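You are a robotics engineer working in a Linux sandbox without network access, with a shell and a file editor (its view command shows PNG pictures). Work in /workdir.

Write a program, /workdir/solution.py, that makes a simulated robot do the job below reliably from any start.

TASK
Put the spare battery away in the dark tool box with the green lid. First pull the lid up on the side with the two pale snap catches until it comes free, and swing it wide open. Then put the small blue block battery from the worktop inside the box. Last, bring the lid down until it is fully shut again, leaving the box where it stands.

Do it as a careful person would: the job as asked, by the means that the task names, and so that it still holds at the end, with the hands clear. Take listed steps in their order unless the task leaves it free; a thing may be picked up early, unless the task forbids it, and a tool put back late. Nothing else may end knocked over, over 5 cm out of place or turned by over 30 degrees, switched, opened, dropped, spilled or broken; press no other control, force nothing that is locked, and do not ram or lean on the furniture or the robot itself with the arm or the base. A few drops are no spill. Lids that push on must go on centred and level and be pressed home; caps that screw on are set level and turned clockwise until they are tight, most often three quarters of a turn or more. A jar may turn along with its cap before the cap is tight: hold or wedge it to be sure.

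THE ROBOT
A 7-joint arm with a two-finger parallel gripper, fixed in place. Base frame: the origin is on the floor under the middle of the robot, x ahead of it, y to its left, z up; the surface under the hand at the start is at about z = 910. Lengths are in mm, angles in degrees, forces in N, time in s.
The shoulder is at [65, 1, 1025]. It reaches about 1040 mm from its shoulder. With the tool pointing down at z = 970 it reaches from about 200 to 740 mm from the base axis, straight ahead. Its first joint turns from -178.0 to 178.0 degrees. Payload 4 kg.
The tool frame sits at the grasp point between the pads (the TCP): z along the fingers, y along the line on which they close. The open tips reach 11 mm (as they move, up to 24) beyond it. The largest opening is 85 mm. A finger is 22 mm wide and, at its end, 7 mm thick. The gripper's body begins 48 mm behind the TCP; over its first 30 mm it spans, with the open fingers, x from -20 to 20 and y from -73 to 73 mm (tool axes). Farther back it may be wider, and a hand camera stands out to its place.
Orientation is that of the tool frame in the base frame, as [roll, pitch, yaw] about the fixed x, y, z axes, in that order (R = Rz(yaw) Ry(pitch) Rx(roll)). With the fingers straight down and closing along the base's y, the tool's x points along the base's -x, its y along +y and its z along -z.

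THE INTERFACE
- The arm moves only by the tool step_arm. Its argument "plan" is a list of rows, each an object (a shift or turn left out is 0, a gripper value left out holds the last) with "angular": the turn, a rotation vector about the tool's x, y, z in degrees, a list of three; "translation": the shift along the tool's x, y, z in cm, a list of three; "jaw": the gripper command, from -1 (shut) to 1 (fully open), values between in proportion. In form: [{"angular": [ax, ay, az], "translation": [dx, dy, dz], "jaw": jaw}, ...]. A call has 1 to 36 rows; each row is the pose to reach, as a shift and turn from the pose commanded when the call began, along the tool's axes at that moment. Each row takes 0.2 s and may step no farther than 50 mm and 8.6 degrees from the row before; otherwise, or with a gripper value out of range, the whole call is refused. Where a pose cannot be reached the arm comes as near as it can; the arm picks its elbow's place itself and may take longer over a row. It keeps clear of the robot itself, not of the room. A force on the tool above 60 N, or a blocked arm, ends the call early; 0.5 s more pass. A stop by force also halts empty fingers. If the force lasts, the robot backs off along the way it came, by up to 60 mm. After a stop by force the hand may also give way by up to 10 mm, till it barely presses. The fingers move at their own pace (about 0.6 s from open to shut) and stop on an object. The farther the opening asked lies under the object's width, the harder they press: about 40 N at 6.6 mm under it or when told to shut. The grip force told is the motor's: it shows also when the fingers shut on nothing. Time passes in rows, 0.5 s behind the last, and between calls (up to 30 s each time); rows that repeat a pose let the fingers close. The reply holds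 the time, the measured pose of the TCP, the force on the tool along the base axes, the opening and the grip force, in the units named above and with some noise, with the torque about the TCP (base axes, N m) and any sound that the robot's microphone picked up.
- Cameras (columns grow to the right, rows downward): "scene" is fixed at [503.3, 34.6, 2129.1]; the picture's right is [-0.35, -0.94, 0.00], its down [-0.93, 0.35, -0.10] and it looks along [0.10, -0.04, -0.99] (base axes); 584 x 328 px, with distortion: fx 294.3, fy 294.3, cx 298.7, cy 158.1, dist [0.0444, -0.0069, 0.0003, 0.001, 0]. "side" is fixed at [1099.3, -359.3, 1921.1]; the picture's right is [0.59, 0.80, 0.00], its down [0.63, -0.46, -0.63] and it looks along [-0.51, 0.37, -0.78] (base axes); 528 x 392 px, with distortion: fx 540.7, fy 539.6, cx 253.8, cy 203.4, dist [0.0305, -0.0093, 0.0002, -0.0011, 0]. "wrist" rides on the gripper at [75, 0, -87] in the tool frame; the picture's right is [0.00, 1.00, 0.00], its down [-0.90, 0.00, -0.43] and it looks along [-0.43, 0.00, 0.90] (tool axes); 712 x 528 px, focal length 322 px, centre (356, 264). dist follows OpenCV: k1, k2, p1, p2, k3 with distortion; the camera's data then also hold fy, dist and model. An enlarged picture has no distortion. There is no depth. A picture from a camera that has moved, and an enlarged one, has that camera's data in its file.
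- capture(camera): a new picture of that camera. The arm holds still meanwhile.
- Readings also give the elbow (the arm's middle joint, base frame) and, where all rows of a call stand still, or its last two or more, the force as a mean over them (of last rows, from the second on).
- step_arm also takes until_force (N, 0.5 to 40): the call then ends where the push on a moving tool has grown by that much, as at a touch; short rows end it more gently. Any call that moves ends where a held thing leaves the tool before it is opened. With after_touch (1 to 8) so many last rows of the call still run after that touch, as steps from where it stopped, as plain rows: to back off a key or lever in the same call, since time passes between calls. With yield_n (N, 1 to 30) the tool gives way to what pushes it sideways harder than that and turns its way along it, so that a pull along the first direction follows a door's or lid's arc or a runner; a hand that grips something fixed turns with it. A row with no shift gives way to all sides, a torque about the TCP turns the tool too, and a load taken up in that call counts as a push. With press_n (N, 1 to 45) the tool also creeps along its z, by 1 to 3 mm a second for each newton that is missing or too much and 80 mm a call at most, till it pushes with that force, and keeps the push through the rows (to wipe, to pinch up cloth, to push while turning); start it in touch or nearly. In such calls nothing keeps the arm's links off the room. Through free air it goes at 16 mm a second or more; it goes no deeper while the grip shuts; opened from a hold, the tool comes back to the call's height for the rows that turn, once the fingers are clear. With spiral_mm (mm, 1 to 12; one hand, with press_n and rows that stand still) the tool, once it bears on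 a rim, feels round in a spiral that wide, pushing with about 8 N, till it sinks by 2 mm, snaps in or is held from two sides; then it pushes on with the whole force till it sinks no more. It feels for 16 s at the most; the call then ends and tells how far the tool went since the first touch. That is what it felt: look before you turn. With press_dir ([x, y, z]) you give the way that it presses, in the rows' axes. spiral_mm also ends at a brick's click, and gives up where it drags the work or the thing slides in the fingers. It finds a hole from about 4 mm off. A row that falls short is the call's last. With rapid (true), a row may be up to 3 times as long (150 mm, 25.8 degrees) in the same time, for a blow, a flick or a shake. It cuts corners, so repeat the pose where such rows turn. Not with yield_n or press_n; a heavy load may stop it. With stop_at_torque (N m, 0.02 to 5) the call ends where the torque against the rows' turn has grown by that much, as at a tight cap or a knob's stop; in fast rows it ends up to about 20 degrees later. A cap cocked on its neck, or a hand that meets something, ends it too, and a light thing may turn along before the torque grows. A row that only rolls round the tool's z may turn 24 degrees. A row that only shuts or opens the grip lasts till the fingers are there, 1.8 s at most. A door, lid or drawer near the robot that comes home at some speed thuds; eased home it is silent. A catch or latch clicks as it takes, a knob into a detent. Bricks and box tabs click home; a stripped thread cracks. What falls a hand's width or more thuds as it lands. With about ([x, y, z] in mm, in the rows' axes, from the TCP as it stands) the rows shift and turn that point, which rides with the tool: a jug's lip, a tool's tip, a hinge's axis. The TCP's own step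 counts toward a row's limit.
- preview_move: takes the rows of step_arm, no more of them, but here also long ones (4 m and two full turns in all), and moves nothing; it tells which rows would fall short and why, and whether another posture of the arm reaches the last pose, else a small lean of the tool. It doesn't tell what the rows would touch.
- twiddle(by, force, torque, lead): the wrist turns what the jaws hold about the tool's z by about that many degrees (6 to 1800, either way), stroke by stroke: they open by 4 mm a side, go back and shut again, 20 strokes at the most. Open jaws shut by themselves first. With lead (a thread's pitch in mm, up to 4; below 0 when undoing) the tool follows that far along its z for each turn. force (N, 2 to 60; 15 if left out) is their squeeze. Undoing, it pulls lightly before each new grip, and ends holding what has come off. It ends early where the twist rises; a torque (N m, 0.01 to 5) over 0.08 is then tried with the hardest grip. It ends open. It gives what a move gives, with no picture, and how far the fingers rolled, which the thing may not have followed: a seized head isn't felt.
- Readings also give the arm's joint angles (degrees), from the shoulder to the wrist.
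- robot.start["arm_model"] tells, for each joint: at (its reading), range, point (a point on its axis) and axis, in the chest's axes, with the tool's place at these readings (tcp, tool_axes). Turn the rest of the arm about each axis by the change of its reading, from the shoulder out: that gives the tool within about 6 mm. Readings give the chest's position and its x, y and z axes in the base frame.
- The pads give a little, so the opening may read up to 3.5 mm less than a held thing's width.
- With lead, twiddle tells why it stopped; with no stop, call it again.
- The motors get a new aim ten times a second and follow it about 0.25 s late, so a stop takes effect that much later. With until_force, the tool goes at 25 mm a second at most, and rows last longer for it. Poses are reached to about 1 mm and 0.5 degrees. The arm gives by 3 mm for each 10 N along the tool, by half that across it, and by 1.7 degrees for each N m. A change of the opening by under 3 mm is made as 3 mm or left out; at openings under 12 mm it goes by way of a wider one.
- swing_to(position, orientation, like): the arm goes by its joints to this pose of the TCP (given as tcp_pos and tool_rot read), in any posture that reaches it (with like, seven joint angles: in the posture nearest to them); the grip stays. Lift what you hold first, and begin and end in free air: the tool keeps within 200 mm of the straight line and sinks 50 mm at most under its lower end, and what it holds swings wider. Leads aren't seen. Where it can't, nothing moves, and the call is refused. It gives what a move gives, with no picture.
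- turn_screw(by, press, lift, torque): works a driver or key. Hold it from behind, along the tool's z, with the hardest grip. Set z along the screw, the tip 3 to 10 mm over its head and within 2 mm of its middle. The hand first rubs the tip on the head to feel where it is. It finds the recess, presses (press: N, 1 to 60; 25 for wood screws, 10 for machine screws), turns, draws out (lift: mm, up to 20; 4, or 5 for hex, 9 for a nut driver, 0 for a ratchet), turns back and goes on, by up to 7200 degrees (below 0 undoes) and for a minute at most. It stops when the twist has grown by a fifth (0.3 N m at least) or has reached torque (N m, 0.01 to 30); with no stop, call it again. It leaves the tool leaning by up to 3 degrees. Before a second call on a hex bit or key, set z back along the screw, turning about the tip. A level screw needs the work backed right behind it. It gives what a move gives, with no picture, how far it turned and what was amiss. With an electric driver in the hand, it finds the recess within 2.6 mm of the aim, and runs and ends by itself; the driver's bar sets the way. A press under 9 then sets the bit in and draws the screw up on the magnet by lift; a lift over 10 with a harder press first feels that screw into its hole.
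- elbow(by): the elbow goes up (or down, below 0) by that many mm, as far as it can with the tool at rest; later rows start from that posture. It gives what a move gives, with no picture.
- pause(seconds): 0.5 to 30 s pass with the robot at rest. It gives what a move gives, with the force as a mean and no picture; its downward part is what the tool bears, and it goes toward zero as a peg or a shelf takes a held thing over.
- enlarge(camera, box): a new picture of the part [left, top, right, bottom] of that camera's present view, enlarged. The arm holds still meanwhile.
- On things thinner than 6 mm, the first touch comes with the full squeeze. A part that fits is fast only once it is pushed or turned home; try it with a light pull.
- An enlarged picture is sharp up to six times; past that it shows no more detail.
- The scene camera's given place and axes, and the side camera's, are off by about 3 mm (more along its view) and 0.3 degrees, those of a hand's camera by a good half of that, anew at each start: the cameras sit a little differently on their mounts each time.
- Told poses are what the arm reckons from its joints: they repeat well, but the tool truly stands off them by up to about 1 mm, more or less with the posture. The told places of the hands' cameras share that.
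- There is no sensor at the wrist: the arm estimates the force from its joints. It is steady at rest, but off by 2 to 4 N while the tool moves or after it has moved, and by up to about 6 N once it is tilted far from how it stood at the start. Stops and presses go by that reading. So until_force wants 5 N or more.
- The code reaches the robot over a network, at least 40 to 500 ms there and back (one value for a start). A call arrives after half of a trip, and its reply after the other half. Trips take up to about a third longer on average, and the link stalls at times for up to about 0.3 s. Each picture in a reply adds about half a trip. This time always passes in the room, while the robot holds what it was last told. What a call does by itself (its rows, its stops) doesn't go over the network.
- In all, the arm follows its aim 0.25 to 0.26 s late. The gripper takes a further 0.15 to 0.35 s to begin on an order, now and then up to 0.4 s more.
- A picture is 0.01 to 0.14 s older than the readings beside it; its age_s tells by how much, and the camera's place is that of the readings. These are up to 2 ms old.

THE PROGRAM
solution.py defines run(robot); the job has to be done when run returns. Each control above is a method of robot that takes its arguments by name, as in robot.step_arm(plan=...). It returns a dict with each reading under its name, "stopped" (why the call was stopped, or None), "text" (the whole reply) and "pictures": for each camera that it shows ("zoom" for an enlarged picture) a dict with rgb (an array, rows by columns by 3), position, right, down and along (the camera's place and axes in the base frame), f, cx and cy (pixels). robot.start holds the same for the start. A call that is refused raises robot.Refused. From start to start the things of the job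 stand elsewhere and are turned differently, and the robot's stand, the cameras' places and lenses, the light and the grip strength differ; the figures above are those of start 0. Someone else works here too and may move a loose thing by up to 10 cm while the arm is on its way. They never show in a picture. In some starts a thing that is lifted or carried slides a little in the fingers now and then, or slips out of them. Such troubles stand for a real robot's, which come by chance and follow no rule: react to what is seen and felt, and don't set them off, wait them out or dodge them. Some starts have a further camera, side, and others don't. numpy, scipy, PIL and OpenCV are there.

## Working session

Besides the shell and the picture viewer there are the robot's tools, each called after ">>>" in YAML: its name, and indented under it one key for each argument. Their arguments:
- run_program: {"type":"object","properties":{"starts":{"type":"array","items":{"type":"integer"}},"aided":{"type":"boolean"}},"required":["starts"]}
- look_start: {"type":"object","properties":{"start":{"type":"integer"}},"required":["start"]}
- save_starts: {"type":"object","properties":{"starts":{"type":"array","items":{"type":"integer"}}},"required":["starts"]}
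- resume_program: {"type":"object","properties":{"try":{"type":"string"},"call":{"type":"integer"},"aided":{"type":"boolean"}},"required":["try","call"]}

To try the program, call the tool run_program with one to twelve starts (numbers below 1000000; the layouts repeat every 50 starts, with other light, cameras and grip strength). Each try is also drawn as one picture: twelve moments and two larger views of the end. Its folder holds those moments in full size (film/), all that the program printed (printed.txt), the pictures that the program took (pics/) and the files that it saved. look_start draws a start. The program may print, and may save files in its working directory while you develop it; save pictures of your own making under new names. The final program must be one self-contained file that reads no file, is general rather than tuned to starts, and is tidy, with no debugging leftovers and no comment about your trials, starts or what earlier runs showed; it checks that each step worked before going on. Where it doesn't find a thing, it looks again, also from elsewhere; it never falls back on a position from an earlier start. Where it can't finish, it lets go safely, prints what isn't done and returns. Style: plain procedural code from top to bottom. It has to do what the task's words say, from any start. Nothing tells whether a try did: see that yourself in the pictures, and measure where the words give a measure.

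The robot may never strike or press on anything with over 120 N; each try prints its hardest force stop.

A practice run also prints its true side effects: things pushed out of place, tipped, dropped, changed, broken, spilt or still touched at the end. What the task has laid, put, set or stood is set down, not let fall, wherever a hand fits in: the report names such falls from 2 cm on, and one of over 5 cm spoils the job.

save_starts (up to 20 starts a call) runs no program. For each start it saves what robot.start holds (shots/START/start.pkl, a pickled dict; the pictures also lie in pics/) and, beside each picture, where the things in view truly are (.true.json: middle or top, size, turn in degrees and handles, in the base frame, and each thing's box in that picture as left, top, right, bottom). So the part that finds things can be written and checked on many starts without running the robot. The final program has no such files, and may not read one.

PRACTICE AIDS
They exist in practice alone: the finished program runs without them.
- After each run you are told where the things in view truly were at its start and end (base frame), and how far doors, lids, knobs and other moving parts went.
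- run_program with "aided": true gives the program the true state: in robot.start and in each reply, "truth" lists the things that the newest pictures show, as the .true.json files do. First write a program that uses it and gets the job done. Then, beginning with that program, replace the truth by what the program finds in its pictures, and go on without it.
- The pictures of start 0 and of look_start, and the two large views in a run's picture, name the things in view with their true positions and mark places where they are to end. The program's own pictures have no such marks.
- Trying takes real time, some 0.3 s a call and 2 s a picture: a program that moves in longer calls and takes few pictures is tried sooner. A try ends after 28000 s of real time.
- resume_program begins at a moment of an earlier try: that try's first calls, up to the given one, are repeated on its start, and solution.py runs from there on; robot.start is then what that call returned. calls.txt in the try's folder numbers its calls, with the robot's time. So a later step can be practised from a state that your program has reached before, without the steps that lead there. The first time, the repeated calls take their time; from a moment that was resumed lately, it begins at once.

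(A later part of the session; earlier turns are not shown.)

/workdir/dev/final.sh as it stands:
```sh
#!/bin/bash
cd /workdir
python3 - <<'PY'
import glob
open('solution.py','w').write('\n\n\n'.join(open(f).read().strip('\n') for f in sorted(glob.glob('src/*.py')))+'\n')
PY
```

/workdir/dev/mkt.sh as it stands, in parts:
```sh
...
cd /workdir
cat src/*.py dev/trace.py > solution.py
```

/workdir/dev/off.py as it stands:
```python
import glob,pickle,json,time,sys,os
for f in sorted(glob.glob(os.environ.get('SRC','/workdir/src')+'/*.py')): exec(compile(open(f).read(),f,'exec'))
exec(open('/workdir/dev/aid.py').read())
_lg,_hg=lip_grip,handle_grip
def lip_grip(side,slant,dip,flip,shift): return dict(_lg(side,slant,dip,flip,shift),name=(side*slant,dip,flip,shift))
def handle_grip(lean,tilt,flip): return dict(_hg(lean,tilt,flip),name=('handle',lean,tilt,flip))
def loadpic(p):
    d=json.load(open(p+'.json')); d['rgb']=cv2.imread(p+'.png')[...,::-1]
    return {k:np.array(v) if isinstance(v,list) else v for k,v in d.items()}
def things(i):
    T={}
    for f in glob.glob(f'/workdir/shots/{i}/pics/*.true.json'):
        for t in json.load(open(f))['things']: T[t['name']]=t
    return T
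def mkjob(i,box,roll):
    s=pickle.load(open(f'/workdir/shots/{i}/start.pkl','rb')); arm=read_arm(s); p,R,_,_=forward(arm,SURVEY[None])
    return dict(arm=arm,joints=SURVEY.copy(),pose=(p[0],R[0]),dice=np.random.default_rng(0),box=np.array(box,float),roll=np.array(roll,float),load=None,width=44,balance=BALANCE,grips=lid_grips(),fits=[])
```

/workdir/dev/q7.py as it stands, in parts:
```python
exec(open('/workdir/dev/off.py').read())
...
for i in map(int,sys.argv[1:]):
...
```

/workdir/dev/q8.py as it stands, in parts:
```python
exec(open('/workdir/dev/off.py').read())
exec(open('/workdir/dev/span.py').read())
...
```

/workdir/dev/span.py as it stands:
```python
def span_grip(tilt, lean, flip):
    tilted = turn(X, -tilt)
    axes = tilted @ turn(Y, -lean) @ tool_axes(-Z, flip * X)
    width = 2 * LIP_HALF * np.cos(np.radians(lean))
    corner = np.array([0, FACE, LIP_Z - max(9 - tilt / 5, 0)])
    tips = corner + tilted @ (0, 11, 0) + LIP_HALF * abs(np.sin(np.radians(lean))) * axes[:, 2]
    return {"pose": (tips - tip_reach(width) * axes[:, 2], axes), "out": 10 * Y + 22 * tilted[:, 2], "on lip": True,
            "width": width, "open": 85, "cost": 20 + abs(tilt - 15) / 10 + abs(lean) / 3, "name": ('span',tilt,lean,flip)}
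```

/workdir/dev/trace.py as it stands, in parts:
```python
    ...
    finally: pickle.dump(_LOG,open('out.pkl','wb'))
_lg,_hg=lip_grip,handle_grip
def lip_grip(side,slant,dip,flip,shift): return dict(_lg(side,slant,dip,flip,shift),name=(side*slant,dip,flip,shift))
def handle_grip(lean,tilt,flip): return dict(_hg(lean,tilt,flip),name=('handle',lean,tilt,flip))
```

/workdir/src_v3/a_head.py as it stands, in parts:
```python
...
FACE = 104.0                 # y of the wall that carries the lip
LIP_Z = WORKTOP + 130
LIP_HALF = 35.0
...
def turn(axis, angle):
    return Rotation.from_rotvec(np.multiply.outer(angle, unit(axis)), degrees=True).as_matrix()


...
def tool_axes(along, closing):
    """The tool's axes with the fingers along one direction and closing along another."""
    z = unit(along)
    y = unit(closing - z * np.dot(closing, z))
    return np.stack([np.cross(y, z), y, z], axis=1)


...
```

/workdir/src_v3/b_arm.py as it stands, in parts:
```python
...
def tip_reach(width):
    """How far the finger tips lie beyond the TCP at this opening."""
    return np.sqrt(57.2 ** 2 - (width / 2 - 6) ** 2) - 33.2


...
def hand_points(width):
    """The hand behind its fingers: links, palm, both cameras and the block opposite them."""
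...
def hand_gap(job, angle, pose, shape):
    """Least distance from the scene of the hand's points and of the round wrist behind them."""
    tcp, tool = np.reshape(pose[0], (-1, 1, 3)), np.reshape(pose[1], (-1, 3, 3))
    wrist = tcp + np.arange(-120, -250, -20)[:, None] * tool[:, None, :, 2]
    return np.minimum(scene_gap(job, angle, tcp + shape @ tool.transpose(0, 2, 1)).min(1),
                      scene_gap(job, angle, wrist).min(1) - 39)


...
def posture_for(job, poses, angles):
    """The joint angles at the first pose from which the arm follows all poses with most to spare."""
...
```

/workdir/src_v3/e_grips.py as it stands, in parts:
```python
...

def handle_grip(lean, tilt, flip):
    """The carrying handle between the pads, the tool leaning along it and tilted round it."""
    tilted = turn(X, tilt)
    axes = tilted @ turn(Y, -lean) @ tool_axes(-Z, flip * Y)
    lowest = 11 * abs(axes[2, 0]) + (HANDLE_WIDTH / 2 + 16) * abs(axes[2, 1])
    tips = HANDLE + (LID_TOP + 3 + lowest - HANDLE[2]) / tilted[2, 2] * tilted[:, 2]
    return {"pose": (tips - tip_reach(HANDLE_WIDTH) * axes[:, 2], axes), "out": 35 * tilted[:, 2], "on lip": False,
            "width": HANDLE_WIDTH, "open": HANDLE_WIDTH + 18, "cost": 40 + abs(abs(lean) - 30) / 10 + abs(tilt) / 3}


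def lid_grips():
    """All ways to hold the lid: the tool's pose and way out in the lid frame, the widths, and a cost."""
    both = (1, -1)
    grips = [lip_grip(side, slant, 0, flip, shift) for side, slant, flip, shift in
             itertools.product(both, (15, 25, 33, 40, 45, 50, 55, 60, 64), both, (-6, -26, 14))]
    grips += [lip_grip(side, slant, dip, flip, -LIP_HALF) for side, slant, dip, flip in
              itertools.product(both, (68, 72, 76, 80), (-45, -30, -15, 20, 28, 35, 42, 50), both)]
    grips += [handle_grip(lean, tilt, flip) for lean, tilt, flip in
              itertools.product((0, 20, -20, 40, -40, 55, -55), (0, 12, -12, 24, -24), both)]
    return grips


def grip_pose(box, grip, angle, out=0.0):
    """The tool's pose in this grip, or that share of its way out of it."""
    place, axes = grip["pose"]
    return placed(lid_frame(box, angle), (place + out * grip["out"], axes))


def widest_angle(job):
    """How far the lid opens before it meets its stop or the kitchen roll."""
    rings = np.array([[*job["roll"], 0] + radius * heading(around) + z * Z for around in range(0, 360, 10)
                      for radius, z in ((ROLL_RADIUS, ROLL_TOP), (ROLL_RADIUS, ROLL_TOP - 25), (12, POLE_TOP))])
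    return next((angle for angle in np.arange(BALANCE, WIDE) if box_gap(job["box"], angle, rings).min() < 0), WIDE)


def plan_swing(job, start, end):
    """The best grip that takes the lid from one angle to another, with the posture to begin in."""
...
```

```bash
cd /workdir && cat > dev/q10.py <<'E'
exec(open('/workdir/dev/off.py').read())
exec(open('/workdir/dev/span.py').read())
LAY=pickle.load(open('/workdir/dev/lay50.pkl','rb'))
i=40
b,r,_,_=LAY[i]; job=mkjob(i,b,r); print(i,b,r)
for flip in (1,-1):
  for tilt in (0,2,3,4,5,6,7):
    row=[]
    for lean in (-5,0,5,10):
        g=span_grip(tilt,lean,flip); sp=[]
        for end in (10,69,103):
            ang=[0]+list(np.linspace(0,end,10))+[end]; poses=[grip_pose(b,g,a,k in (0,len(ang)-1)) for k,a in enumerate(ang)]
            sh=hand_points(g['open'])
            gap=min(hand_gap(job,a,p,sh)[0] for p,a in zip(poses,ang))
            sp.append(posture_for(job,poses,ang)[1] if gap>-12 else -1)
        row.append('%4.1f/%2d/%2d/%2d'%(gap,*sp))
    print('%2d %2d'%(flip,tilt),' | '.join(row))
p=plan_swing(job,69,103); print(p and (p[0],p[1]['name']))
E
cat > dev/q11.py <<'E'
exec(open('/workdir/dev/off.py').read())
LAY=pickle.load(open('/workdir/dev/lay50.pkl','rb'))
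for i in range(int(sys.argv[1]),50,2):
    b,r,_,_=LAY[i]; job=mkjob(i,b,r); end=widest_angle(job)-2
    f=lambda p: p and '%.0f %s'%(p[0],p[1]['name'])
    w=plan_swing(job,0,end)
    extra=''
    if not (w and w[0]>=5): extra='| %s | %s'%(f(plan_swing(job,0,69)),f(plan_swing(job,69,end)))
    print(i,b[:3].round(),end,f(w),extra,flush=True)
E
python3 dev/q10.py; (python3 dev/q11.py 0 > /tmp/a.txt & python3 dev/q11.py 1 > /tmp/b.txt; wait); cat /tmp/a.txt /tmp/b.txt | sort -n
```

```text
40 [ 513.  -135.  -101.9   -0. ] [ 678. -460.]
 1  0 -2.0/18/18/ 0 | -1.7/18/18/ 0 | -2.0/19/19/ 0 | -2.0/20/20/ 0
 1  2 -0.4/13/14/ 0 | -0.1/13/14/ 0 | -0.4/15/15/ 0 | -0.7/16/16/ 0
 1  3  0.4/11/11/ 0 |  0.8/11/11/ 0 |  0.4/13/13/ 0 | -0.0/14/14/ 0
 1  4  1.2/ 9/ 9/ 0 |  1.7/ 9/ 9/ 0 |  1.2/10/10/ 0 |  0.7/12/12/ 0
 1  5  2.0/ 6/ 6/ 0 |  2.7/ 6/ 6/ 0 |  2.0/ 8/ 8/ 0 |  1.3/ 9/ 9/ 0
 1  6  2.8/ 3/ 3/ 0 |  3.6/ 3/ 3/ 0 |  2.8/ 5/ 5/ 0 |  2.0/ 7/ 7/ 0
 1  7  3.6/ 0/ 0/ 0 |  4.5/ 0/ 0/ 0 |  3.6/ 0/ 0/ 0 |  2.7/ 4/ 4/ 0
-1  0 -2.0/16/13/ 0 | -1.7/13/11/ 0 | -2.0/17/ 9/ 0 | -2.0/18/ 9/ 0
-1  2 -0.4/10/12/ 0 | -0.1/12/ 6/ 0 | -0.4/13/ 7/ 0 | -0.7/15/11/ 0
-1  3  0.4/ 8/ 8/ 0 |  0.8/ 8/ 5/ 0 |  0.4/11/ 5/ 0 | -0.0/11/11/ 0
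-1  4  1.2/ 6/ 6/ 0 |  1.7/ 6/ 3/ 0 |  1.2/ 8/ 3/ 0 |  0.7/ 9/ 9/ 0
-1  5  2.0/ 4/ 4/ 0 |  2.7/ 5/ 0/ 0 |  2.0/ 7/ 0/ 0 |  1.3/ 8/ 9/ 0
-1  6  2.8/ 0/ 3/ 0 |  3.6/ 0/ 0/ 0 |  2.8/ 4/ 0/ 0 |  2.0/ 6/ 0/ 0
-1  7  3.6/ 0/ 0/ 0 |  4.5/ 0/ 0/ 0 |  3.6/ 0/ 0/ 0 |  2.7/ 3/ 4/ 0
(np.float64(13.92910013109497), (60, 0, 1, -6))
0 [ 784.  -90. -193.] 103.0 19 (-50, 0, -1, -6) 
1 [ 780.  -86. -164.] 103.0 16 (-60, 0, -1, -26) 
2 [ 680. -106. -175.] 103.0 6 (-72, 35, 1, -35.0) 
3 [585. -70. -45.] 103.0 20 (45, 0, 1, -6) 
4 [ 500. -240.   80.] 103.0 None | 14 (25, 0, 1, -6) | 8 (-72, -15, -1, -35.0)
5 [ 751. -143. -207.] 103.0 18 (-55, 0, -1, -6) 
6 [ 796. -158.  -28.] 103.0 18 (55, 0, 1, -6) 
7 [ 824. -146.   14.] 103.0 None | 20 (45, 0, 1, -6) | 8 (72, -15, 1, -35.0)
8 [ 659. -225. -192.] 103.0 18 (-55, 0, -1, -6) 
9 [ 668. -155.   26.] 103.0 None | 18 (25, 0, 1, -6) | 8 (72, -15, 1, -35.0)
10 [ 491. -167. -265.] 103.0 None | 15 (25, 0, -1, 14) | 9 (-64, 0, -1, 14)
11 [ 752. -150.  -16.] 94.0 20 (40, 0, 1, -6) 
12 [ 529.  -40. -175.] 103.0 20 (-40, 0, 1, -6) 
13 [ 707. -200.    4.] 103.0 18 (60, 0, 1, -6) 
14 [ 548. -117. -172.] 103.0 19 (-50, 0, -1, -6) 
15 [ 862. -151. -181.] 103.0 6 (-72, 35, 1, -35.0) 
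16 [757. -95. -24.] 103.0 20 (45, 0, 1, -6) 
17 [ 741. -114.   30.] 103.0 None | 20 (40, 0, 1, -6) | 8 (72, -15, 1, -35.0)
18 [ 824. -171. -168.] 103.0 -21 ('handle', -40, 0, 1) | -21 ('handle', -40, 0, 1) | 18 (-55, 0, -1, -6)
19 [ 642.   23. -181.] 103.0 20 (-40, 0, -1, -6) 
20 [ 682. -122. -149.] 103.0 5 (-72, 35, 1, -35.0) 
21 [788. -61. -15.] 103.0 20 (45, 0, 1, -6) 
22 [ 725. -208. -163.] 103.0 -21 ('handle', -40, 0, 1) | -21 ('handle', -40, 0, 1) | 19 (-50, 0, -1, -6)
23 [811. -94.   5.] 103.0 18 (60, 0, 1, -6) 
24 [ 604. -221. -195.] 103.0 20 (-40, 0, 1, -6) 
25 [ 766. -160. -185.] 103.0 18 (-60, 0, -1, -6) 
26 [ 667. -150.  -15.] 91.0 20 (40, 0, 1, -6) 
27 [ 772. -107.   -1.] 103.0 19 (50, 0, 1, -6) 
28 [ 557. -175. -170.] 103.0 14 (-64, 0, -1, 14) 
29 [ 599. -173. -157.] 103.0 6 (-72, 42, 1, -35.0) 
30 [ 785.  -30. -183.] 103.0 20 (-45, 0, 1, -6) 
31 [ 676. -151.   21.] 97.0 10 (55, 0, 1, -6) 
32 [ 574.  -78. -258.] 103.0 None | 10 (15, 0, 1, -6) | 8 (-72, -15, -1, -35.0)
33 [ 690. -272.  -10.] 84.0 20 (40, 0, 1, -6) 
34 [ 723. -121.  -91.] 103.0 -29 ('handle', -20, 24, 1) | -25 ('handle', 40, 12, 1) | 6 (72, 35, -1, -35.0)
35 [ 774. -241.   21.] 95.0 None | 20 (45, 0, 1, -6) | 8 (72, -15, 1, -35.0)
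36 [ 608. -144. -222.] 103.0 15 (-45, 0, 1, -6) 
37 [ 829. -125.   14.] 103.0 None | 20 (45, 0, 1, -6) | 8 (72, -15, 1, -35.0)
38 [ 595. -210. -174.] 103.0 6 (-72, 35, 1, -35.0) 
39 [ 789. -192.   -6.] 103.0 18 (55, 0, 1, -6) 
40 [ 513. -135. -102.] 103.0 -22 ('handle', -55, 0, 1) | -21 ('handle', -40, 0, 1) | 15 (60, 0, 1, 14)
41 [ 647.  -83. -181.] 103.0 20 (-40, 0, 1, -6) 
42 [ 671. -194. -195.] 103.0 20 (-40, 0, 1, -6) 
43 [ 693. -182. -155.] 103.0 3 (-76, 35, 1, -35.0) | 3 (-76, 35, 1, -35.0) | 20 (-45, 0, 1, -6)
44 [ 591.  -75. -179.] 103.0 20 (-40, 0, 1, -6) 
45 [ 606. -241. -163.] 103.0 5 (-72, 50, 1, -35.0) 
46 [ 635. -101. -182.] 103.0 20 (-40, 0, 1, -6) 
47 [ 771. -137. -148.] 103.0 -21 ('handle', -40, 0, 1) | -21 ('handle', -40, 0, 1) | 18 (-60, 0, -1, -6)
48 [ 615. -162.   -4.] 103.0 20 (40, 0, 1, -6) 
49 [ 719. -161.  -14.] 103.0 20 (40, 0, 1, -6) 
```

```bash
cd /workdir && python3 - <<'E'
p='src/e_grips.py'; s=open(p).read()
s=s.replace('''def handle_grip(lean, tilt, flip):''','''def span_grip(tilt, flip):
    """The lip's two ends between the pads, the tool coming from above and tilted away from the lid's wall."""
    tilted = turn(X, -tilt)
    axes = tilted @ tool_axes(-Z, flip * X)
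    tips = np.array([0, FACE, LIP_Z - 9 + tilt / 5]) + tilted @ (0, 11, 0)
    return {"pose": (tips - tip_reach(2 * LIP_HALF) * axes[:, 2], axes), "out": 10 * Y + 22 * tilted[:, 2],
            "on lip": True, "width": 2 * LIP_HALF, "open": 85, "cost": 20}


def handle_grip(lean, tilt, flip):''')
s=s.replace('''    grips += [handle_grip(''','''    grips += [span_grip(tilt, flip) for tilt, flip in itertools.product((4, 8, 15, 25), both)]
    grips += [handle_grip(''')
open(p,'w').write(s)
w='''_sg=span_grip
def span_grip(tilt,flip): return dict(_sg(tilt,flip),name=('span',tilt,flip))
'''
for p in ('dev/trace.py','dev/off.py'):
    s=open(p).read()
    if '_sg=' not in s:
        s=s.replace("_lg,_hg=lip_grip,handle_grip\n",w+"_lg,_hg=lip_grip,handle_grip\n")
        open(p,'w').write(s)
E
bash dev/mkt.sh; python3 -c "import solution"; rm -f trace.txt; cat dev/tr.sh
```

```text
#!/bin/bash
# brief view of traces
for d in "$@"; do echo "== $d"; grep -E 'swing_lid|plan_lid|pick_up|lower_and|stopped|reach|heard|left the|see_b.*-> None|travel False|free_spots|moved_box.*-> \[' $d/trace.txt | sed -E 's/; the commanded pose.*//; s/ \[[0-9.]+s\]//; s/, 971.0//; s/\.0\b//g; s/ +/ /g; s/\(<pic> [^)]*\)//; s/^( ?pick_up -> \w+|lower_and_release -> \w+).* bat /\1 /; s/(swing_lid.*) bat .*/\1/; s/plan_lid \( [-0-9.]+\) -> \((\([^)]*\)) \[.*\]/plan \1/; s/stopped in row ([0-9]+): the force on the tool changed.*/touch r\1/; s/the held thing left the tool.*/SLIP/' | cut -c1-${W:-130}; done
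```

>>> run_program:
  starts: [40]
  aided: true

```text
start 40: the program ran to its end; ended at 356 s after 199 calls; force stops 0; side effects: none; picture: runs/042_start40/film.png
truly, at the start (base frame, mm): tool box lid middle [514.0, -135.0, 1077.0], turned to -0.0 degrees (shut 0.0, open 105.0); new battery middle [420.0, 268.0, 918.0], turned -2.0 degrees; tool box middle [513.0, -135.0, 971.0], turned 78.0 degrees; roasting trivet middle [695.0, 200.0, 922.0], turned -90.0 degrees
truly, at the end (base frame, mm): tool box lid middle [508.0, -134.0, 1077.0], turned to -0.0 degrees (shut 0.0, open 105.0); new battery middle [506.0, -129.0, 922.0], turned 79.0 degrees; tool box middle [507.0, -134.0, 971.0], turned 78.0 degrees
truly, parts that move: tool box lid turns from 0 (shut) to 105 (open) degrees: -0 at the start, -0 to 105 on the way, -0 at the end; cutlery drawer slides from 0 (shut) to 430 (open) mm: 0 at the start, 0 to 0 on the way, 0 at the end; microwave door turns from 0 (shut) to 95 (open) degrees: 0 at the start, 0 to 0 on the way, 0 at the end; front side wall socket switch turns from 0 (shut) to 16 (open) degrees: 16 at the start, 16 to 16 on the way, 16 at the end; utensil drawer slides from 0 (shut) to 430 (open) mm: 0 at the start, 0 to 0 on the way, 0 at the end
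Done: the battery is in the tool box and the lid is shut.
```

```bash
cd /workdir && W=200 bash dev/tr.sh runs/042_start40; grep -n -A22 "plan_lid" runs/042_start40/trace.txt | grep -E '^\S+ +\. t' | cut -c1-170 | head -50
```

```text
== runs/042_start40
 plan ('span', 4, 1) 69) 
 swing_lid -> True box [ 509. -134.4 258.3 69. ] TRUE lid 69.3 box [510, -134] 78
 plan (60, 0, 1, 14) 103) 
 swing_lid -> True box [ 507. -133.1 258.3 103. ] TRUE lid 105 box [508, -134] 78
 travel False 13 calls [ 107.4 -60.1 1181.7] [ -4. -90. 16. 121. 6. 77. 17.]
 travel False 7 calls [ 118.5 -136.4 1284. ] [ 1. -56. 33. 93. -3. 95. 30.]
pick_up -> True [[456, 269, 962], -2, 0]
 . t 225.5 [507.8, -128.7, 942.6] w 25.9 F [1.1, -1.7, -1] touch r15
lower_and_release -> True [[508, -130, 922], 79, 0]
 plan (60, 0, 1, 14) 69) 
 swing_lid -> True box [ 507.6 -133.6 258.6 69. ] TRUE lid 67.3 box [508, -134] 78
 plan ('span', 4, 1) -0.7) 
 . t 336 [619.8, -157.7, 1056.5] w 69.9 F [-1.6, -2.5, 15.6] heard: click
 swing_lid -> True box [ 506.4 -133.9 258.5 0. ] TRUE lid -0 box [507, -134] 78
33-     . t 76.4 [624.8, -158.9, 1052.2] w 69.9 F [8.5, -1.4, 6.0]  
34-     . t 78.2 [622.0, -158.0, 1065.2] w 69.9 F [3.1, -1.5, -4.3]  
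35-     . t 83.0 [489.7, -130.4, 1240.1] w 69.9 F [3.2, -0.5, -0.2]  
36-     . t 85.3 [471.2, -126.3, 1246.5] w 69.9 F [2.2, 3.2, -1.8]  
50-     . t 120.2 [477.1, -133.4, 1252.7] w 10.0 F [3.0, -0.7, -1.5]  
51-     . t 122.0 [457.6, -129.5, 1258.4] w 10.0 F [3.4, -0.9, -4.8]  
52-     . t 124.3 [364.8, -111.3, 1261.3] w 10.0 F [4.4, -1.6, -12.5]  
53-     . t 126.5 [345.4, -107.0, 1257.4] w 10.0 F [3.8, -0.4, -10.9]  
98-     . t 273.6 [338.5, -106.2, 1256.7] w 8.1 F [-0.6, -1.1, -1.8]  
99-     . t 275.5 [357.1, -110.1, 1261.4] w 8.1 F [-1.5, 1.1, -0.9]  
100-     . t 278.1 [459.9, -131.2, 1258.6] w 8.1 F [2.0, -1.1, 0.8]  
101-     . t 280.3 [478.6, -135.1, 1252.8] w 8.1 F [0.5, -1.7, 2.0]  
115-     . t 327.2 [473.5, -127.3, 1244.9] w 69.9 F [0.3, -0.4, 0.9]  
116-     . t 329.1 [491.3, -130.7, 1237.9] w 69.9 F [0.0, -1.0, 0.2]  
117-     . t 333.8 [618.6, -157.4, 1059.9] w 69.9 F [3.5, 0.2, 0.4]  
118-     . t 336.0 [619.8, -157.7, 1056.5] w 69.9 F [-1.6, -2.5, 15.6]  heard: click
```

View /workdir/runs/042_start40/film.png

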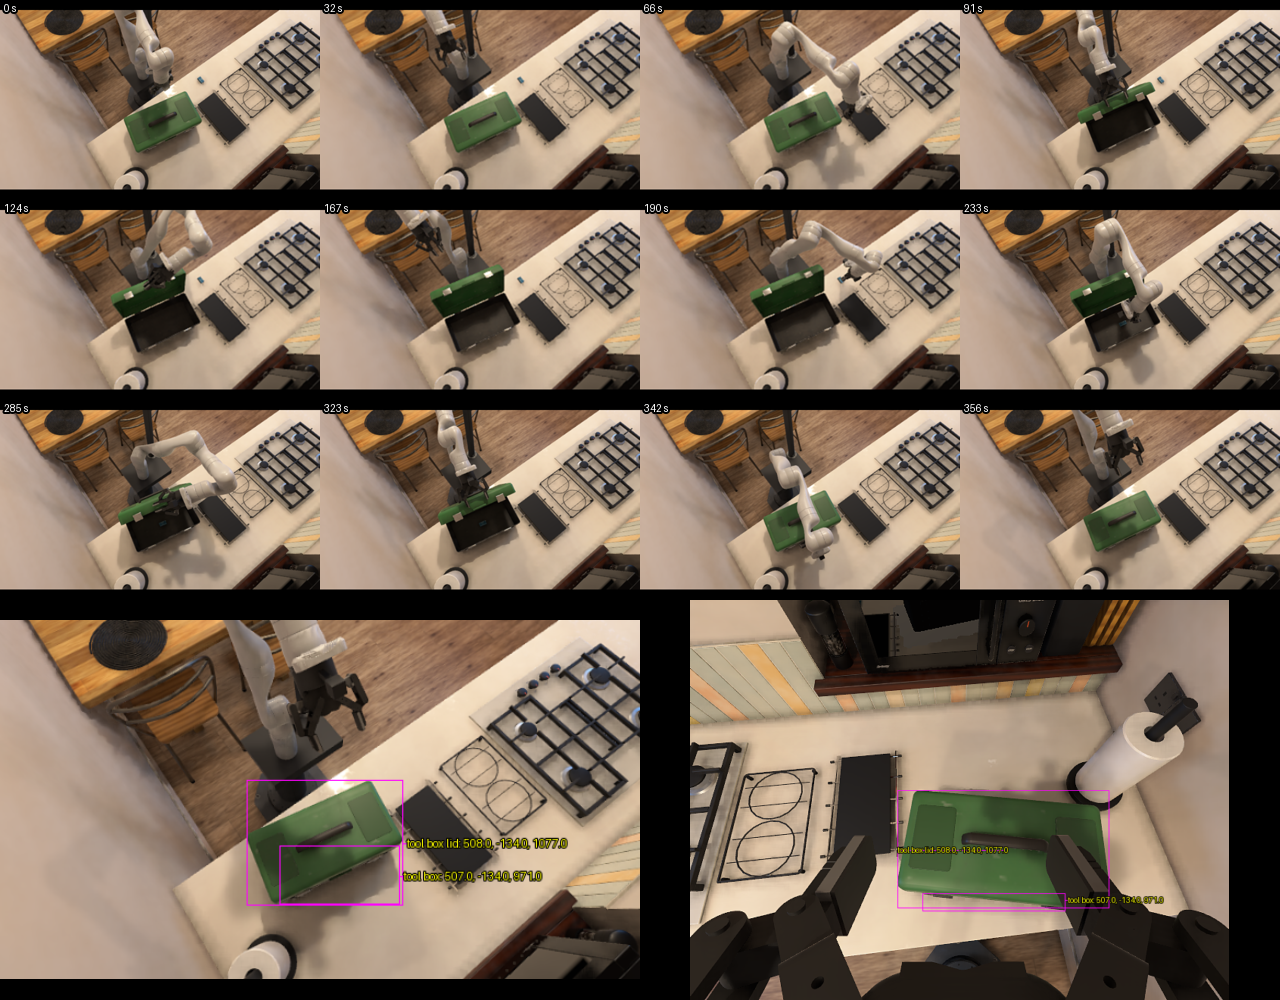

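```bash
cd /workdir && sed -n 54,85p runs/042_start40/trace.txt | cut -c1-190; sed -n 55,110p runs/042_start40/calls.txt | cut -c1-200
```

```text
  hand_angle ( (60, 0, 1, 14)) -> 103.0 [0.0s] 
 swing_lid  -> True [2.0s] box [ 507.  -133.1  258.3  103. ] TRUE lid 105.0 box [508.0, -134.0, 971.0] 78.0 bat [[420.0, 268.0, 918.0], -2.0, 0]
  picture 11 scene
  moved_box (<pic> [ 507.  -133.1  258.3  103. ]) -> None [0.0s] 
  travel False 13 calls [ 107.4  -60.1 1181.7] [ -4. -90.  16. 121.   6.  77.  17.]
  travel False 7 calls [ 118.5 -136.4 1284. ] [  1. -56.  33.  93.  -3.  95.  30.]
  travel True 2 calls [ 171.6 -141.1 1352.2] [  2. -31.  37.  69.  -7. 112.  40.]
  picture 12 wrist
  see_box (<pic> [ 507.  -133.1  258.3  103. ]) -> [ 506.9 -133.5  258.6  104.8] [0.1s] 
 check_box  -> True [5.3s] box [ 506.9 -133.5  258.6  104.8] TRUE lid 105.0 box [508.0, -134.0, 971.0] 78.0 bat [[420.0, 268.0, 918.0], -2.0, 0]
work_lid  -> True [23.4s] box [ 506.9 -133.5  258.6  104.8] TRUE lid 105.0 box [508.0, -134.0, 971.0] 78.0 bat [[420.0, 268.0, 918.0], -2.0, 0]
 picture 13 scene
 travel True 4 calls [ 422.5  207.4 1059.8] [23. 14. -4. 88. -4. 76. 63.]
 picture 14 wrist
 see_battery ( <pic>) -> {foot=[418.1 269.4 910. ] yaw=177.9 size=[45.5 26.  17. ]} [0.1s] 
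find_battery  -> ({foot=[418.1 269.4 910. ] yaw=177.9 size=[45.5 26.  17. ]} <pic>) [2.1s] box [ 506.9 -133.5  258.6  104.8] TRUE lid 105.0 box [508.0, -134.0, 971.0] 78.0 bat [[420.0, 268.0
box_spots () -> <arr> [0.7s] 
plan_picking ( {foot=[418.1 269.4 910. ] yaw=177.9 size=[45.5 26.  17. ]} <pic> <arr>) -> (57.7 {width=26.0 height=17.0 open=44.0 bearing=177.9 pitch=15} [ 24.1  33.2 -10.3  68.8  -3.   90.7
 travel True 2 calls [ 444.1  268.4 1015.9] [ 24.  33. -10.  69.  -3.  91. 145.]
 picture 15 wrist
 see_battery ( <pic>) -> {foot=[416.6 269.1 910. ] yaw=177.8 size=[45.5 26.  17. ]} [0.1s] 
    . t 197.9 [422.1, 269.0, 938.4] w 25.9 F [2.3, 0.9, 0.5]  
    . t 200.8 [456.9, 268.6, 981.8] w 25.9 F [-0.4, -1.2, -1.9]  
pick_up  -> True [0.2s] box [ 506.9 -133.5  258.6  104.8] TRUE lid 105.0 box [508.0, -134.0, 971.0] 78.0 bat [[456.0, 269.0, 962.0], -2.0, 0]
   . t 207.4 [505.1, 242.0, 992.1] w 25.9 F [0.4, 0.4, -0.7]  
   . t 212.2 [518.6, 182.1, 1019.7] w 25.9 F [0.6, 0.4, -0.9]  
   . t 215.9 [567.5, 85.5, 1107.1] w 25.9 F [0.1, 0.1, -2.3]  
   . t 218.8 [515.7, -90.6, 1087.7] w 25.9 F [1.5, -0.2, -3.6]  
travel True 4 calls [ 515.6  -90.1 1087.6] [  3.  22.   7.  73.  12.  87. -99.]
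    . t 221.7 [508.4, -122.6, 963.4] w 25.9 F [3.0, -0.6, -0.6]  
    . t 225.5 [507.8, -128.7, 942.6] w 25.9 F [1.1, -1.7, -1.0] stopped in row 15: the force on the tool changed by as much as was asked; the commanded pose now lies on the row's line, as fa
lower_and_release  -> True [0.0s] box [ 506.9 -133.5  258.6  104.8] TRUE lid 105.0 box [508.0, -134.0, 971.0] 78.0 bat [[508.0, -130.0, 922.0], 79.0, 0]
55 98.7 s capture
56 99.0 s capture
57 103.4 s step_arm
58 107.0 s swing_to
59 108.7 s swing_to
60 110.5 s swing_to
61 112.2 s swing_to
62 113.6 s swing_to
63 115.3 s swing_to
64 116.4 s pause
65 116.6 s capture
66 118.5 s step_arm
67 120.2 s step_arm
68 122.0 s step_arm
69 124.3 s step_arm
70 126.5 s step_arm
71 128.2 s step_arm
72 129.9 s step_arm
73 130.0 s capture
74 131.3 s pause
75 131.4 s capture
76 137.9 s swing_to
77 140.1 s swing_to
78 141.5 s swing_to
79 143.0 s swing_to
80 144.4 s swing_to
81 145.9 s swing_to
82 147.2 s swing_to
83 149.1 s swing_to
84 151.6 s swing_to
85 152.8 s swing_to
86 154.2 s swing_to
87 155.3 s swing_to
88 156.3 s swing_to
89 158.0 s swing_to
90 159.5 s swing_to
91 160.3 s swing_to
92 161.2 s swing_to
93 162.1 s swing_to
94 162.9 s swing_to
95 163.8 s swing_to
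96 165.4 s swing_to
97 166.8 s swing_to
98 167.9 s pause
99 168.1 s capture
100 168.5 s capture
101 168.7 s capture
102 169.9 s pause
103 170.1 s capture
104 173.6 s swing_to
105 175.2 s swing_to
106 176.7 s swing_to
107 178.2 s swing_to
108 179.3 s pause
109 179.5 s capture
110 179.8 s capture
```

```bash
cd /workdir && bash dev/final.sh && rm -rf __pycache__ && awk 'length>120' solution.py | wc -l && python3 -m py_compile solution.py && rm -rf __pycache__ && diff solution.py solution_v3.py.bak; ls runs | sed 's/.*start//' | sort -n | uniq | tr '\n' ' '
```

```text
0
765,773d764
< def span_grip(tilt, flip):
<     """The lip's two ends between the pads, the tool coming from above and tilted away from the lid's wall."""
<     tilted = turn(X, -tilt)
<     axes = tilted @ tool_axes(-Z, flip * X)
<     tips = np.array([0, FACE, LIP_Z - 9 + tilt / 5]) + tilted @ (0, 11, 0)
<     return {"pose": (tips - tip_reach(2 * LIP_HALF) * axes[:, 2], axes), "out": 10 * Y + 22 * tilted[:, 2],
<             "on lip": True, "width": 2 * LIP_HALF, "open": 85, "cost": 20}
< 
< 
791d781
<     grips += [span_grip(tilt, flip) for tilt, flip in itertools.product((4, 8, 15, 25), both)]
0 1 2 3 4 5 6 7 8 9 10 11 12 13 14 15 16 17 18 19 20 21 22 23 24 25 26 27 28 29 30 31 32 33 34 35 36 37 38 39 40 41 42 43 44 45 46 47 48 49 52 60 62 65 68 70 75 79 84 118 150 151 152 153 154 155 156 157 158 159 160 161 162 163 164 165 166 167 168 169 170 171 172 173 174 175 176 177 178 179 180 181 182 183 184 185 186 187 188 189 213 225 275 302 310 312 320 
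```

>>> run_program:
  starts: [90,91,92,93,94,95,96,97,98,99]

```text
start 90: the program ran to its end; ended at 455 s after 208 calls; force stops 0; side effects: none; picture: runs/043_start90/film.png
truly, at the start (base frame, mm): tool box lid middle [514.0, -135.0, 1077.0], turned to -0.0 degrees (shut 0.0, open 105.0); new battery middle [420.0, 268.0, 918.0], turned -2.0 degrees; tool box middle [513.0, -135.0, 971.0], turned 78.0 degrees; roasting trivet middle [695.0, 200.0, 922.0], turned -90.0 degrees
truly, at the end (base frame, mm): tool box lid middle [515.0, -135.0, 1077.0], turned to -0.0 degrees (shut 0.0, open 105.0); new battery middle [516.0, -134.0, 922.0], turned -102.0 degrees; tool box middle [514.0, -135.0, 971.0], turned 78.0 degrees
truly, parts that move: tool box lid turns from 0 (shut) to 105 (open) degrees: -0 at the start, -0 to 105 on the way, -0 at the end; cutlery drawer slides from 0 (shut) to 430 (open) mm: 0 at the start, 0 to 0 on the way, 0 at the end; microwave door turns from 0 (shut) to 95 (open) degrees: 0 at the start, 0 to 0 on the way, 0 at the end; utensil drawer slides from 0 (shut) to 430 (open) mm: 0 at the start, 0 to 0 on the way, 0 at the end
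The battery slipped out of the fingers.
Done: the battery is in the tool box and the lid is shut.

start 91: the program ran to its end; ended at 309 s after 135 calls; force stops 0; side effects: none; picture: runs/043_start91/film.png
truly, at the start (base frame, mm): tool box lid middle [647.0, -84.0, 1077.0], turned to -0.0 degrees (shut 0.0, open 105.0); new battery middle [578.0, 177.0, 918.0], turned -168.0 degrees; tool box middle [647.0, -83.0, 971.0], turned -1.0 degrees
truly, at the end (base frame, mm): tool box lid middle [647.0, -86.0, 1077.0], turned to -0.0 degrees (shut 0.0, open 105.0); new battery middle [645.0, -103.0, 922.0], turned -121.0 degrees; tool box middle [647.0, -85.0, 971.0], turned -1.0 degrees
truly, parts that move: tool box lid turns from 0 (shut) to 105 (open) degrees: -0 at the start, -0 to 105 on the way, -0 at the end; cutlery drawer slides from 0 (shut) to 430 (open) mm: 0 at the start, 0 to 0 on the way, 0 at the end; utensil drawer slides from 0 (shut) to 430 (open) mm: 0 at the start, 0 to 0 on the way, 0 at the end; plate drawer slides from 0 (shut) to 430 (open) mm: 0 at the start, 0 to 0 on the way, 0 at the end; microwave door turns from 0 (shut) to 95 (open) degrees: 0 at the start, 0 to 0 on the way, 0 at the end
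Done: the battery is in the tool box and the lid is shut.

start 92: the program ran to its end; ended at 258 s after 132 calls; force stops 0; side effects: none; picture: runs/043_start92/film.png
truly, at the start (base frame, mm): tool box lid middle [671.0, -195.0, 1077.0], turned to -0.0 degrees (shut 0.0, open 105.0); new battery middle [537.0, 225.0, 918.0], turned -70.0 degrees; tool box middle [671.0, -194.0, 971.0], turned -15.0 degrees; roasting trivet middle [795.0, 150.0, 922.0], turned -90.0 degrees
truly, at the end (base frame, mm): tool box lid middle [671.0, -194.0, 1077.0], turned to -0.0 degrees (shut 0.0, open 105.0); new battery middle [656.0, -203.0, 922.0], turned -44.0 degrees; tool box middle [672.0, -193.0, 971.0], turned -15.0 degrees
truly, parts that move: tool box lid turns from 0 (shut) to 105 (open) degrees: -0 at the start, -0 to 105 on the way, -0 at the end; utensil drawer slides from 0 (shut) to 430 (open) mm: 0 at the start, 0 to 0 on the way, 0 at the end; cutlery drawer slides from 0 (shut) to 430 (open) mm: 0 at the start, 0 to 0 on the way, 0 at the end; front side wall socket switch turns from 0 (shut) to 16 (open) degrees: 16 at the start, 16 to 16 on the way, 16 at the end; back side wall socket switch turns from 0 (shut) to 16 (open) degrees: 16 at the start, 16 to 16 on the way, 16 at the end; microwave door turns from 0 (shut) to 95 (open) degrees: 0 at the start, 0 to 0 on the way, 0 at the end; plate drawer slides from 0 (shut) to 430 (open) mm: 0 at the start, 0 to 0 on the way, 0 at the end; tea towel drawer slides from 0 (shut) to 430 (open) mm: 0 at the start, 0 to 0 on the way, 0 at the end
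Done: the battery is in the tool box and the lid is shut.

start 93: the program ran to its end; ended at 279 s after 142 calls; force stops 0; side effects: none; picture: runs/043_start93/film.png
truly, at the start (base frame, mm): tool box lid middle [693.0, -183.0, 1077.0], turned to -0.0 degrees (shut 0.0, open 105.0); new battery middle [455.0, 186.0, 918.0], turned 43.0 degrees; tool box middle [693.0, -182.0, 971.0], turned 25.0 degrees; roasting trivet middle [745.0, 150.0, 922.0], turned -90.0 degrees
truly, at the end (base frame, mm): tool box lid middle [697.0, -184.0, 1077.0], turned to -0.0 degrees (shut 0.0, open 105.0); new battery middle [632.0, -217.0, 922.0], turned 26.0 degrees; tool box middle [697.0, -183.0, 971.0], turned 26.0 degrees
truly, parts that move: tool box lid turns from 0 (shut) to 105 (open) degrees: -0 at the start, -0 to 105 on the way, -0 at the end; microwave door turns from 0 (shut) to 95 (open) degrees: 0 at the start, 0 to 0 on the way, 0 at the end; pepper mill head turns from 0 (shut) to 360 (open) degrees: -0 at the start, -0 to -0 on the way, -0 at the end; microwave stop button slides from 0 (shut) to 2 (open) mm: -0 at the start, -0 to -0 on the way, -0 at the end; microwave time dial turns from 0 (shut) to 300 (open) degrees: 0 at the start, 0 to 0 on the way, 0 at the end; microwave start button slides from 0 (shut) to 2 (open) mm: -0 at the start, -0 to -0 on the way, -0 at the end; back side wall socket switch turns from 0 (shut) to 16 (open) degrees: 16 at the start, 16 to 16 on the way, 16 at the end; front side wall socket switch turns from 0 (shut) to 16 (open) degrees: 16 at the start, 16 to 16 on the way, 16 at the end
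Done: the battery is in the tool box and the lid is shut.

start 94: the program ran to its end; ended at 424 s after 220 calls; force stops 0; side effects: tool box was pushed out of place; picture: runs/043_start94/film.png
truly, at the start (base frame, mm): tool box lid middle [591.0, -76.0, 1077.0], turned to -0.0 degrees (shut 0.0, open 105.0); new battery middle [494.0, 181.0, 918.0], turned 71.0 degrees; tool box middle [591.0, -75.0, 971.0], turned 1.0 degrees
truly, at the end (base frame, mm): tool box lid middle [598.0, -16.0, 1077.0], turned to -0.0 degrees (shut 0.0, open 105.0); new battery middle [493.0, -32.0, 922.0], turned 32.0 degrees; tool box middle [598.0, -15.0, 971.0], turned 2.0 degrees
truly, parts that move: tool box lid turns from 0 (shut) to 105 (open) degrees: -0 at the start, -0 to 105 on the way, -0 at the end; microwave door turns from 0 (shut) to 95 (open) degrees: 0 at the start, 0 to 0 on the way, 0 at the end; utensil drawer slides from 0 (shut) to 430 (open) mm: 0 at the start, 0 to 0 on the way, 0 at the end; cutlery drawer slides from 0 (shut) to 430 (open) mm: 0 at the start, 0 to 0 on the way, 0 at the end; hob front right knob turns from 0 (shut) to 160 (open) degrees: 0 at the start, 0 to 0 on the way, 0 at the end; hob back right knob turns from 0 (shut) to 160 (open) degrees: 0 at the start, 0 to 0 on the way, 0 at the end; hob back left knob turns from 0 (shut) to 160 (open) degrees: 0 at the start, 0 to 0 on the way, 0 at the end; oven temperature dial turns from 0 (shut) to 260 (open) degrees: 0 at the start, 0 to 0 on the way, 0 at the end
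Done: the battery is in the tool box and the lid is shut.

start 95: the program ran to its end; ended at 404 s after 214 calls; force stops 0; side effects: none; picture: runs/043_start95/film.png
truly, at the start (base frame, mm): tool box lid middle [606.0, -242.0, 1077.0], turned to -0.0 degrees (shut 0.0, open 105.0); new battery middle [566.0, -41.0, 918.0], turned -25.0 degrees; tool box middle [606.0, -241.0, 971.0], turned 17.0 degrees; roasting trivet middle [745.0, 150.0, 922.0], turned -90.0 degrees; wire trivet middle [720.0, 400.0, 921.0], turned -90.0 degrees
truly, at the end (base frame, mm): tool box lid middle [625.0, -222.0, 1077.0], turned to -0.0 degrees (shut 0.0, open 105.0); new battery middle [645.0, -214.0, 922.0], turned 21.0 degrees; tool box middle [625.0, -221.0, 971.0], turned 21.0 degrees
truly, parts that move: tool box lid turns from 0 (shut) to 105 (open) degrees: -0 at the start, -0 to 105 on the way, -0 at the end; microwave door turns from 0 (shut) to 95 (open) degrees: 0 at the start, 0 to 0 on the way, 0 at the end; pepper mill head turns from 0 (shut) to 360 (open) degrees: -0 at the start, -0 to -0 on the way, -0 at the end; microwave stop button slides from 0 (shut) to 2 (open) mm: -0 at the start, -0 to -0 on the way, -0 at the end; microwave time dial turns from 0 (shut) to 300 (open) degrees: 0 at the start, 0 to 0 on the way, 0 at the end; microwave start button slides from 0 (shut) to 2 (open) mm: -0 at the start, -0 to -0 on the way, -0 at the end
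The lid did not follow the hand all the way.
The lid did not follow the hand all the way.
Done: the battery is in the tool box and the lid is shut.

start 96: the program ran to its end; ended at 272 s after 144 calls; force stops 0; side effects: none; picture: runs/043_start96/film.png
truly, at the start (base frame, mm): tool box lid middle [635.0, -102.0, 1077.0], turned to -0.0 degrees (shut 0.0, open 105.0); new battery middle [497.0, 292.0, 918.0], turned -64.0 degrees; tool box middle [635.0, -101.0, 971.0], turned -2.0 degrees
truly, at the end (base frame, mm): tool box lid middle [635.0, -98.0, 1077.0], turned to -0.0 degrees (shut 0.0, open 105.0); new battery middle [633.0, -80.0, 922.0], turned -137.0 degrees; tool box middle [635.0, -97.0, 971.0], turned -2.0 degrees
truly, parts that move: tool box lid turns from 0 (shut) to 105 (open) degrees: -0 at the start, -0 to 105 on the way, -0 at the end
Done: the battery is in the tool box and the lid is shut.

start 97: the program ran to its end; ended at 298 s after 130 calls; force stops 0; side effects: none; picture: runs/043_start97/film.png
truly, at the start (base frame, mm): tool box lid middle [772.0, -138.0, 1077.0], turned to -0.0 degrees (shut 0.0, open 105.0); new battery middle [480.0, 248.0, 918.0], turned -127.0 degrees; tool box middle [771.0, -137.0, 971.0], turned 32.0 degrees
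truly, at the end (base frame, mm): tool box lid middle [772.0, -138.0, 1077.0], turned to -0.0 degrees (shut 0.0, open 105.0); new battery middle [721.0, -171.0, 922.0], turned -148.0 degrees; tool box middle [772.0, -137.0, 971.0], turned 32.0 degrees
truly, parts that move: tool box lid turns from 0 (shut) to 105 (open) degrees: -0 at the start, -0 to 105 on the way, -0 at the end; microwave door turns from 0 (shut) to 95 (open) degrees: 0 at the start, 0 to 0 on the way, 0 at the end; microwave time dial turns from 0 (shut) to 300 (open) degrees: 0 at the start, 0 to 0 on the way, 0 at the end; microwave stop button slides from 0 (shut) to 2 (open) mm: -0 at the start, -0 to -0 on the way, -0 at the end; microwave start button slides from 0 (shut) to 2 (open) mm: -0 at the start, -0 to -0 on the way, -0 at the end; pepper mill head turns from 0 (shut) to 360 (open) degrees: -0 at the start, -0 to -0 on the way, -0 at the end; cutlery drawer slides from 0 (shut) to 430 (open) mm: 0 at the start, 0 to 0 on the way, 0 at the end
The lip could not be used, so the lid was moved by its carrying handle.
The lip could not be used, so the lid was moved by its carrying handle.
Done: the battery is in the tool box and the lid is shut.

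start 98: the program ran to its end; ended at 239 s after 122 calls; force stops 0; side effects: none; picture: runs/043_start98/film.png
truly, at the start (base frame, mm): tool box lid middle [615.0, -161.0, 1077.0], turned to -0.0 degrees (shut 0.0, open 105.0); new battery middle [394.0, 31.0, 918.0], turned 101.0 degrees; tool box middle [615.0, -162.0, 971.0], turned 176.0 degrees; roasting trivet middle [745.0, 150.0, 922.0], turned -90.0 degrees; utensil drawer middle [615.0, -346.0, 800.0], slid to 0.0 (shut 0.0, open 430.0)
truly, at the end (base frame, mm): tool box lid middle [615.0, -162.0, 1077.0], turned to -0.0 degrees (shut 0.0, open 105.0); new battery middle [612.0, -182.0, 922.0], turned -139.0 degrees; tool box middle [614.0, -163.0, 971.0], turned 176.0 degrees
truly, parts that move: tool box lid turns from 0 (shut) to 105 (open) degrees: -0 at the start, -0 to 105 on the way, -0 at the end; utensil drawer slides from 0 (shut) to 430 (open) mm: 0 at the start, 0 to 0 on the way, 0 at the end; cutlery drawer slides from 0 (shut) to 430 (open) mm: 0 at the start, 0 to 0 on the way, 0 at the end; front side wall socket switch turns from 0 (shut) to 16 (open) degrees: 16 at the start, 16 to 16 on the way, 16 at the end; back side wall socket switch turns from 0 (shut) to 16 (open) degrees: 16 at the start, 16 to 16 on the way, 16 at the end; microwave door turns from 0 (shut) to 95 (open) degrees: 0 at the start, 0 to 0 on the way, 0 at the end; tea towel drawer slides from 0 (shut) to 430 (open) mm: 0 at the start, 0 to 0 on the way, 0 at the end
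Done: the battery is in the tool box and the lid is shut.

start 99: the program ran to its end; ended at 247 s after 137 calls; force stops 0; side effects: none; picture: runs/043_start99/film.png
truly, at the start (base frame, mm): tool box lid middle [719.0, -160.0, 1077.0], turned to -0.0 degrees (shut 0.0, open 105.0); new battery middle [501.0, 30.0, 918.0], turned -151.0 degrees; tool box middle [719.0, -161.0, 971.0], turned 166.0 degrees; roasting trivet middle [745.0, 200.0, 922.0], turned -90.0 degrees
truly, at the end (base frame, mm): tool box lid middle [719.0, -161.0, 1077.0], turned to -0.0 degrees (shut 0.0, open 105.0); new battery middle [671.0, -164.0, 922.0], turned -134.0 degrees; tool box middle [719.0, -162.0, 971.0], turned 166.0 degrees
truly, parts that move: tool box lid turns from 0 (shut) to 105 (open) degrees: -0 at the start, -0 to 105 on the way, -0 at the end; microwave door turns from 0 (shut) to 95 (open) degrees: 0 at the start, 0 to 0 on the way, 0 at the end; microwave stop button slides from 0 (shut) to 2 (open) mm: -0 at the start, -0 to -0 on the way, -0 at the end; microwave time dial turns from 0 (shut) to 300 (open) degrees: 0 at the start, 0 to 0 on the way, 0 at the end; microwave start button slides from 0 (shut) to 2 (open) mm: -0 at the start, -0 to -0 on the way, -0 at the end; front side wall socket switch turns from 0 (shut) to 16 (open) degrees: 16 at the start, 16 to 16 on the way, 16 at the end; back side wall socket switch turns from 0 (shut) to 16 (open) degrees: 16 at the start, 16 to 16 on the way, 16 at the end; pepper mill head turns from 0 (shut) to 360 (open) degrees: -0 at the start, -0 to -0 on the way, -0 at the end
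The battery slipped out of the fingers.
Done: the battery is in the tool box and the lid is shut.
```

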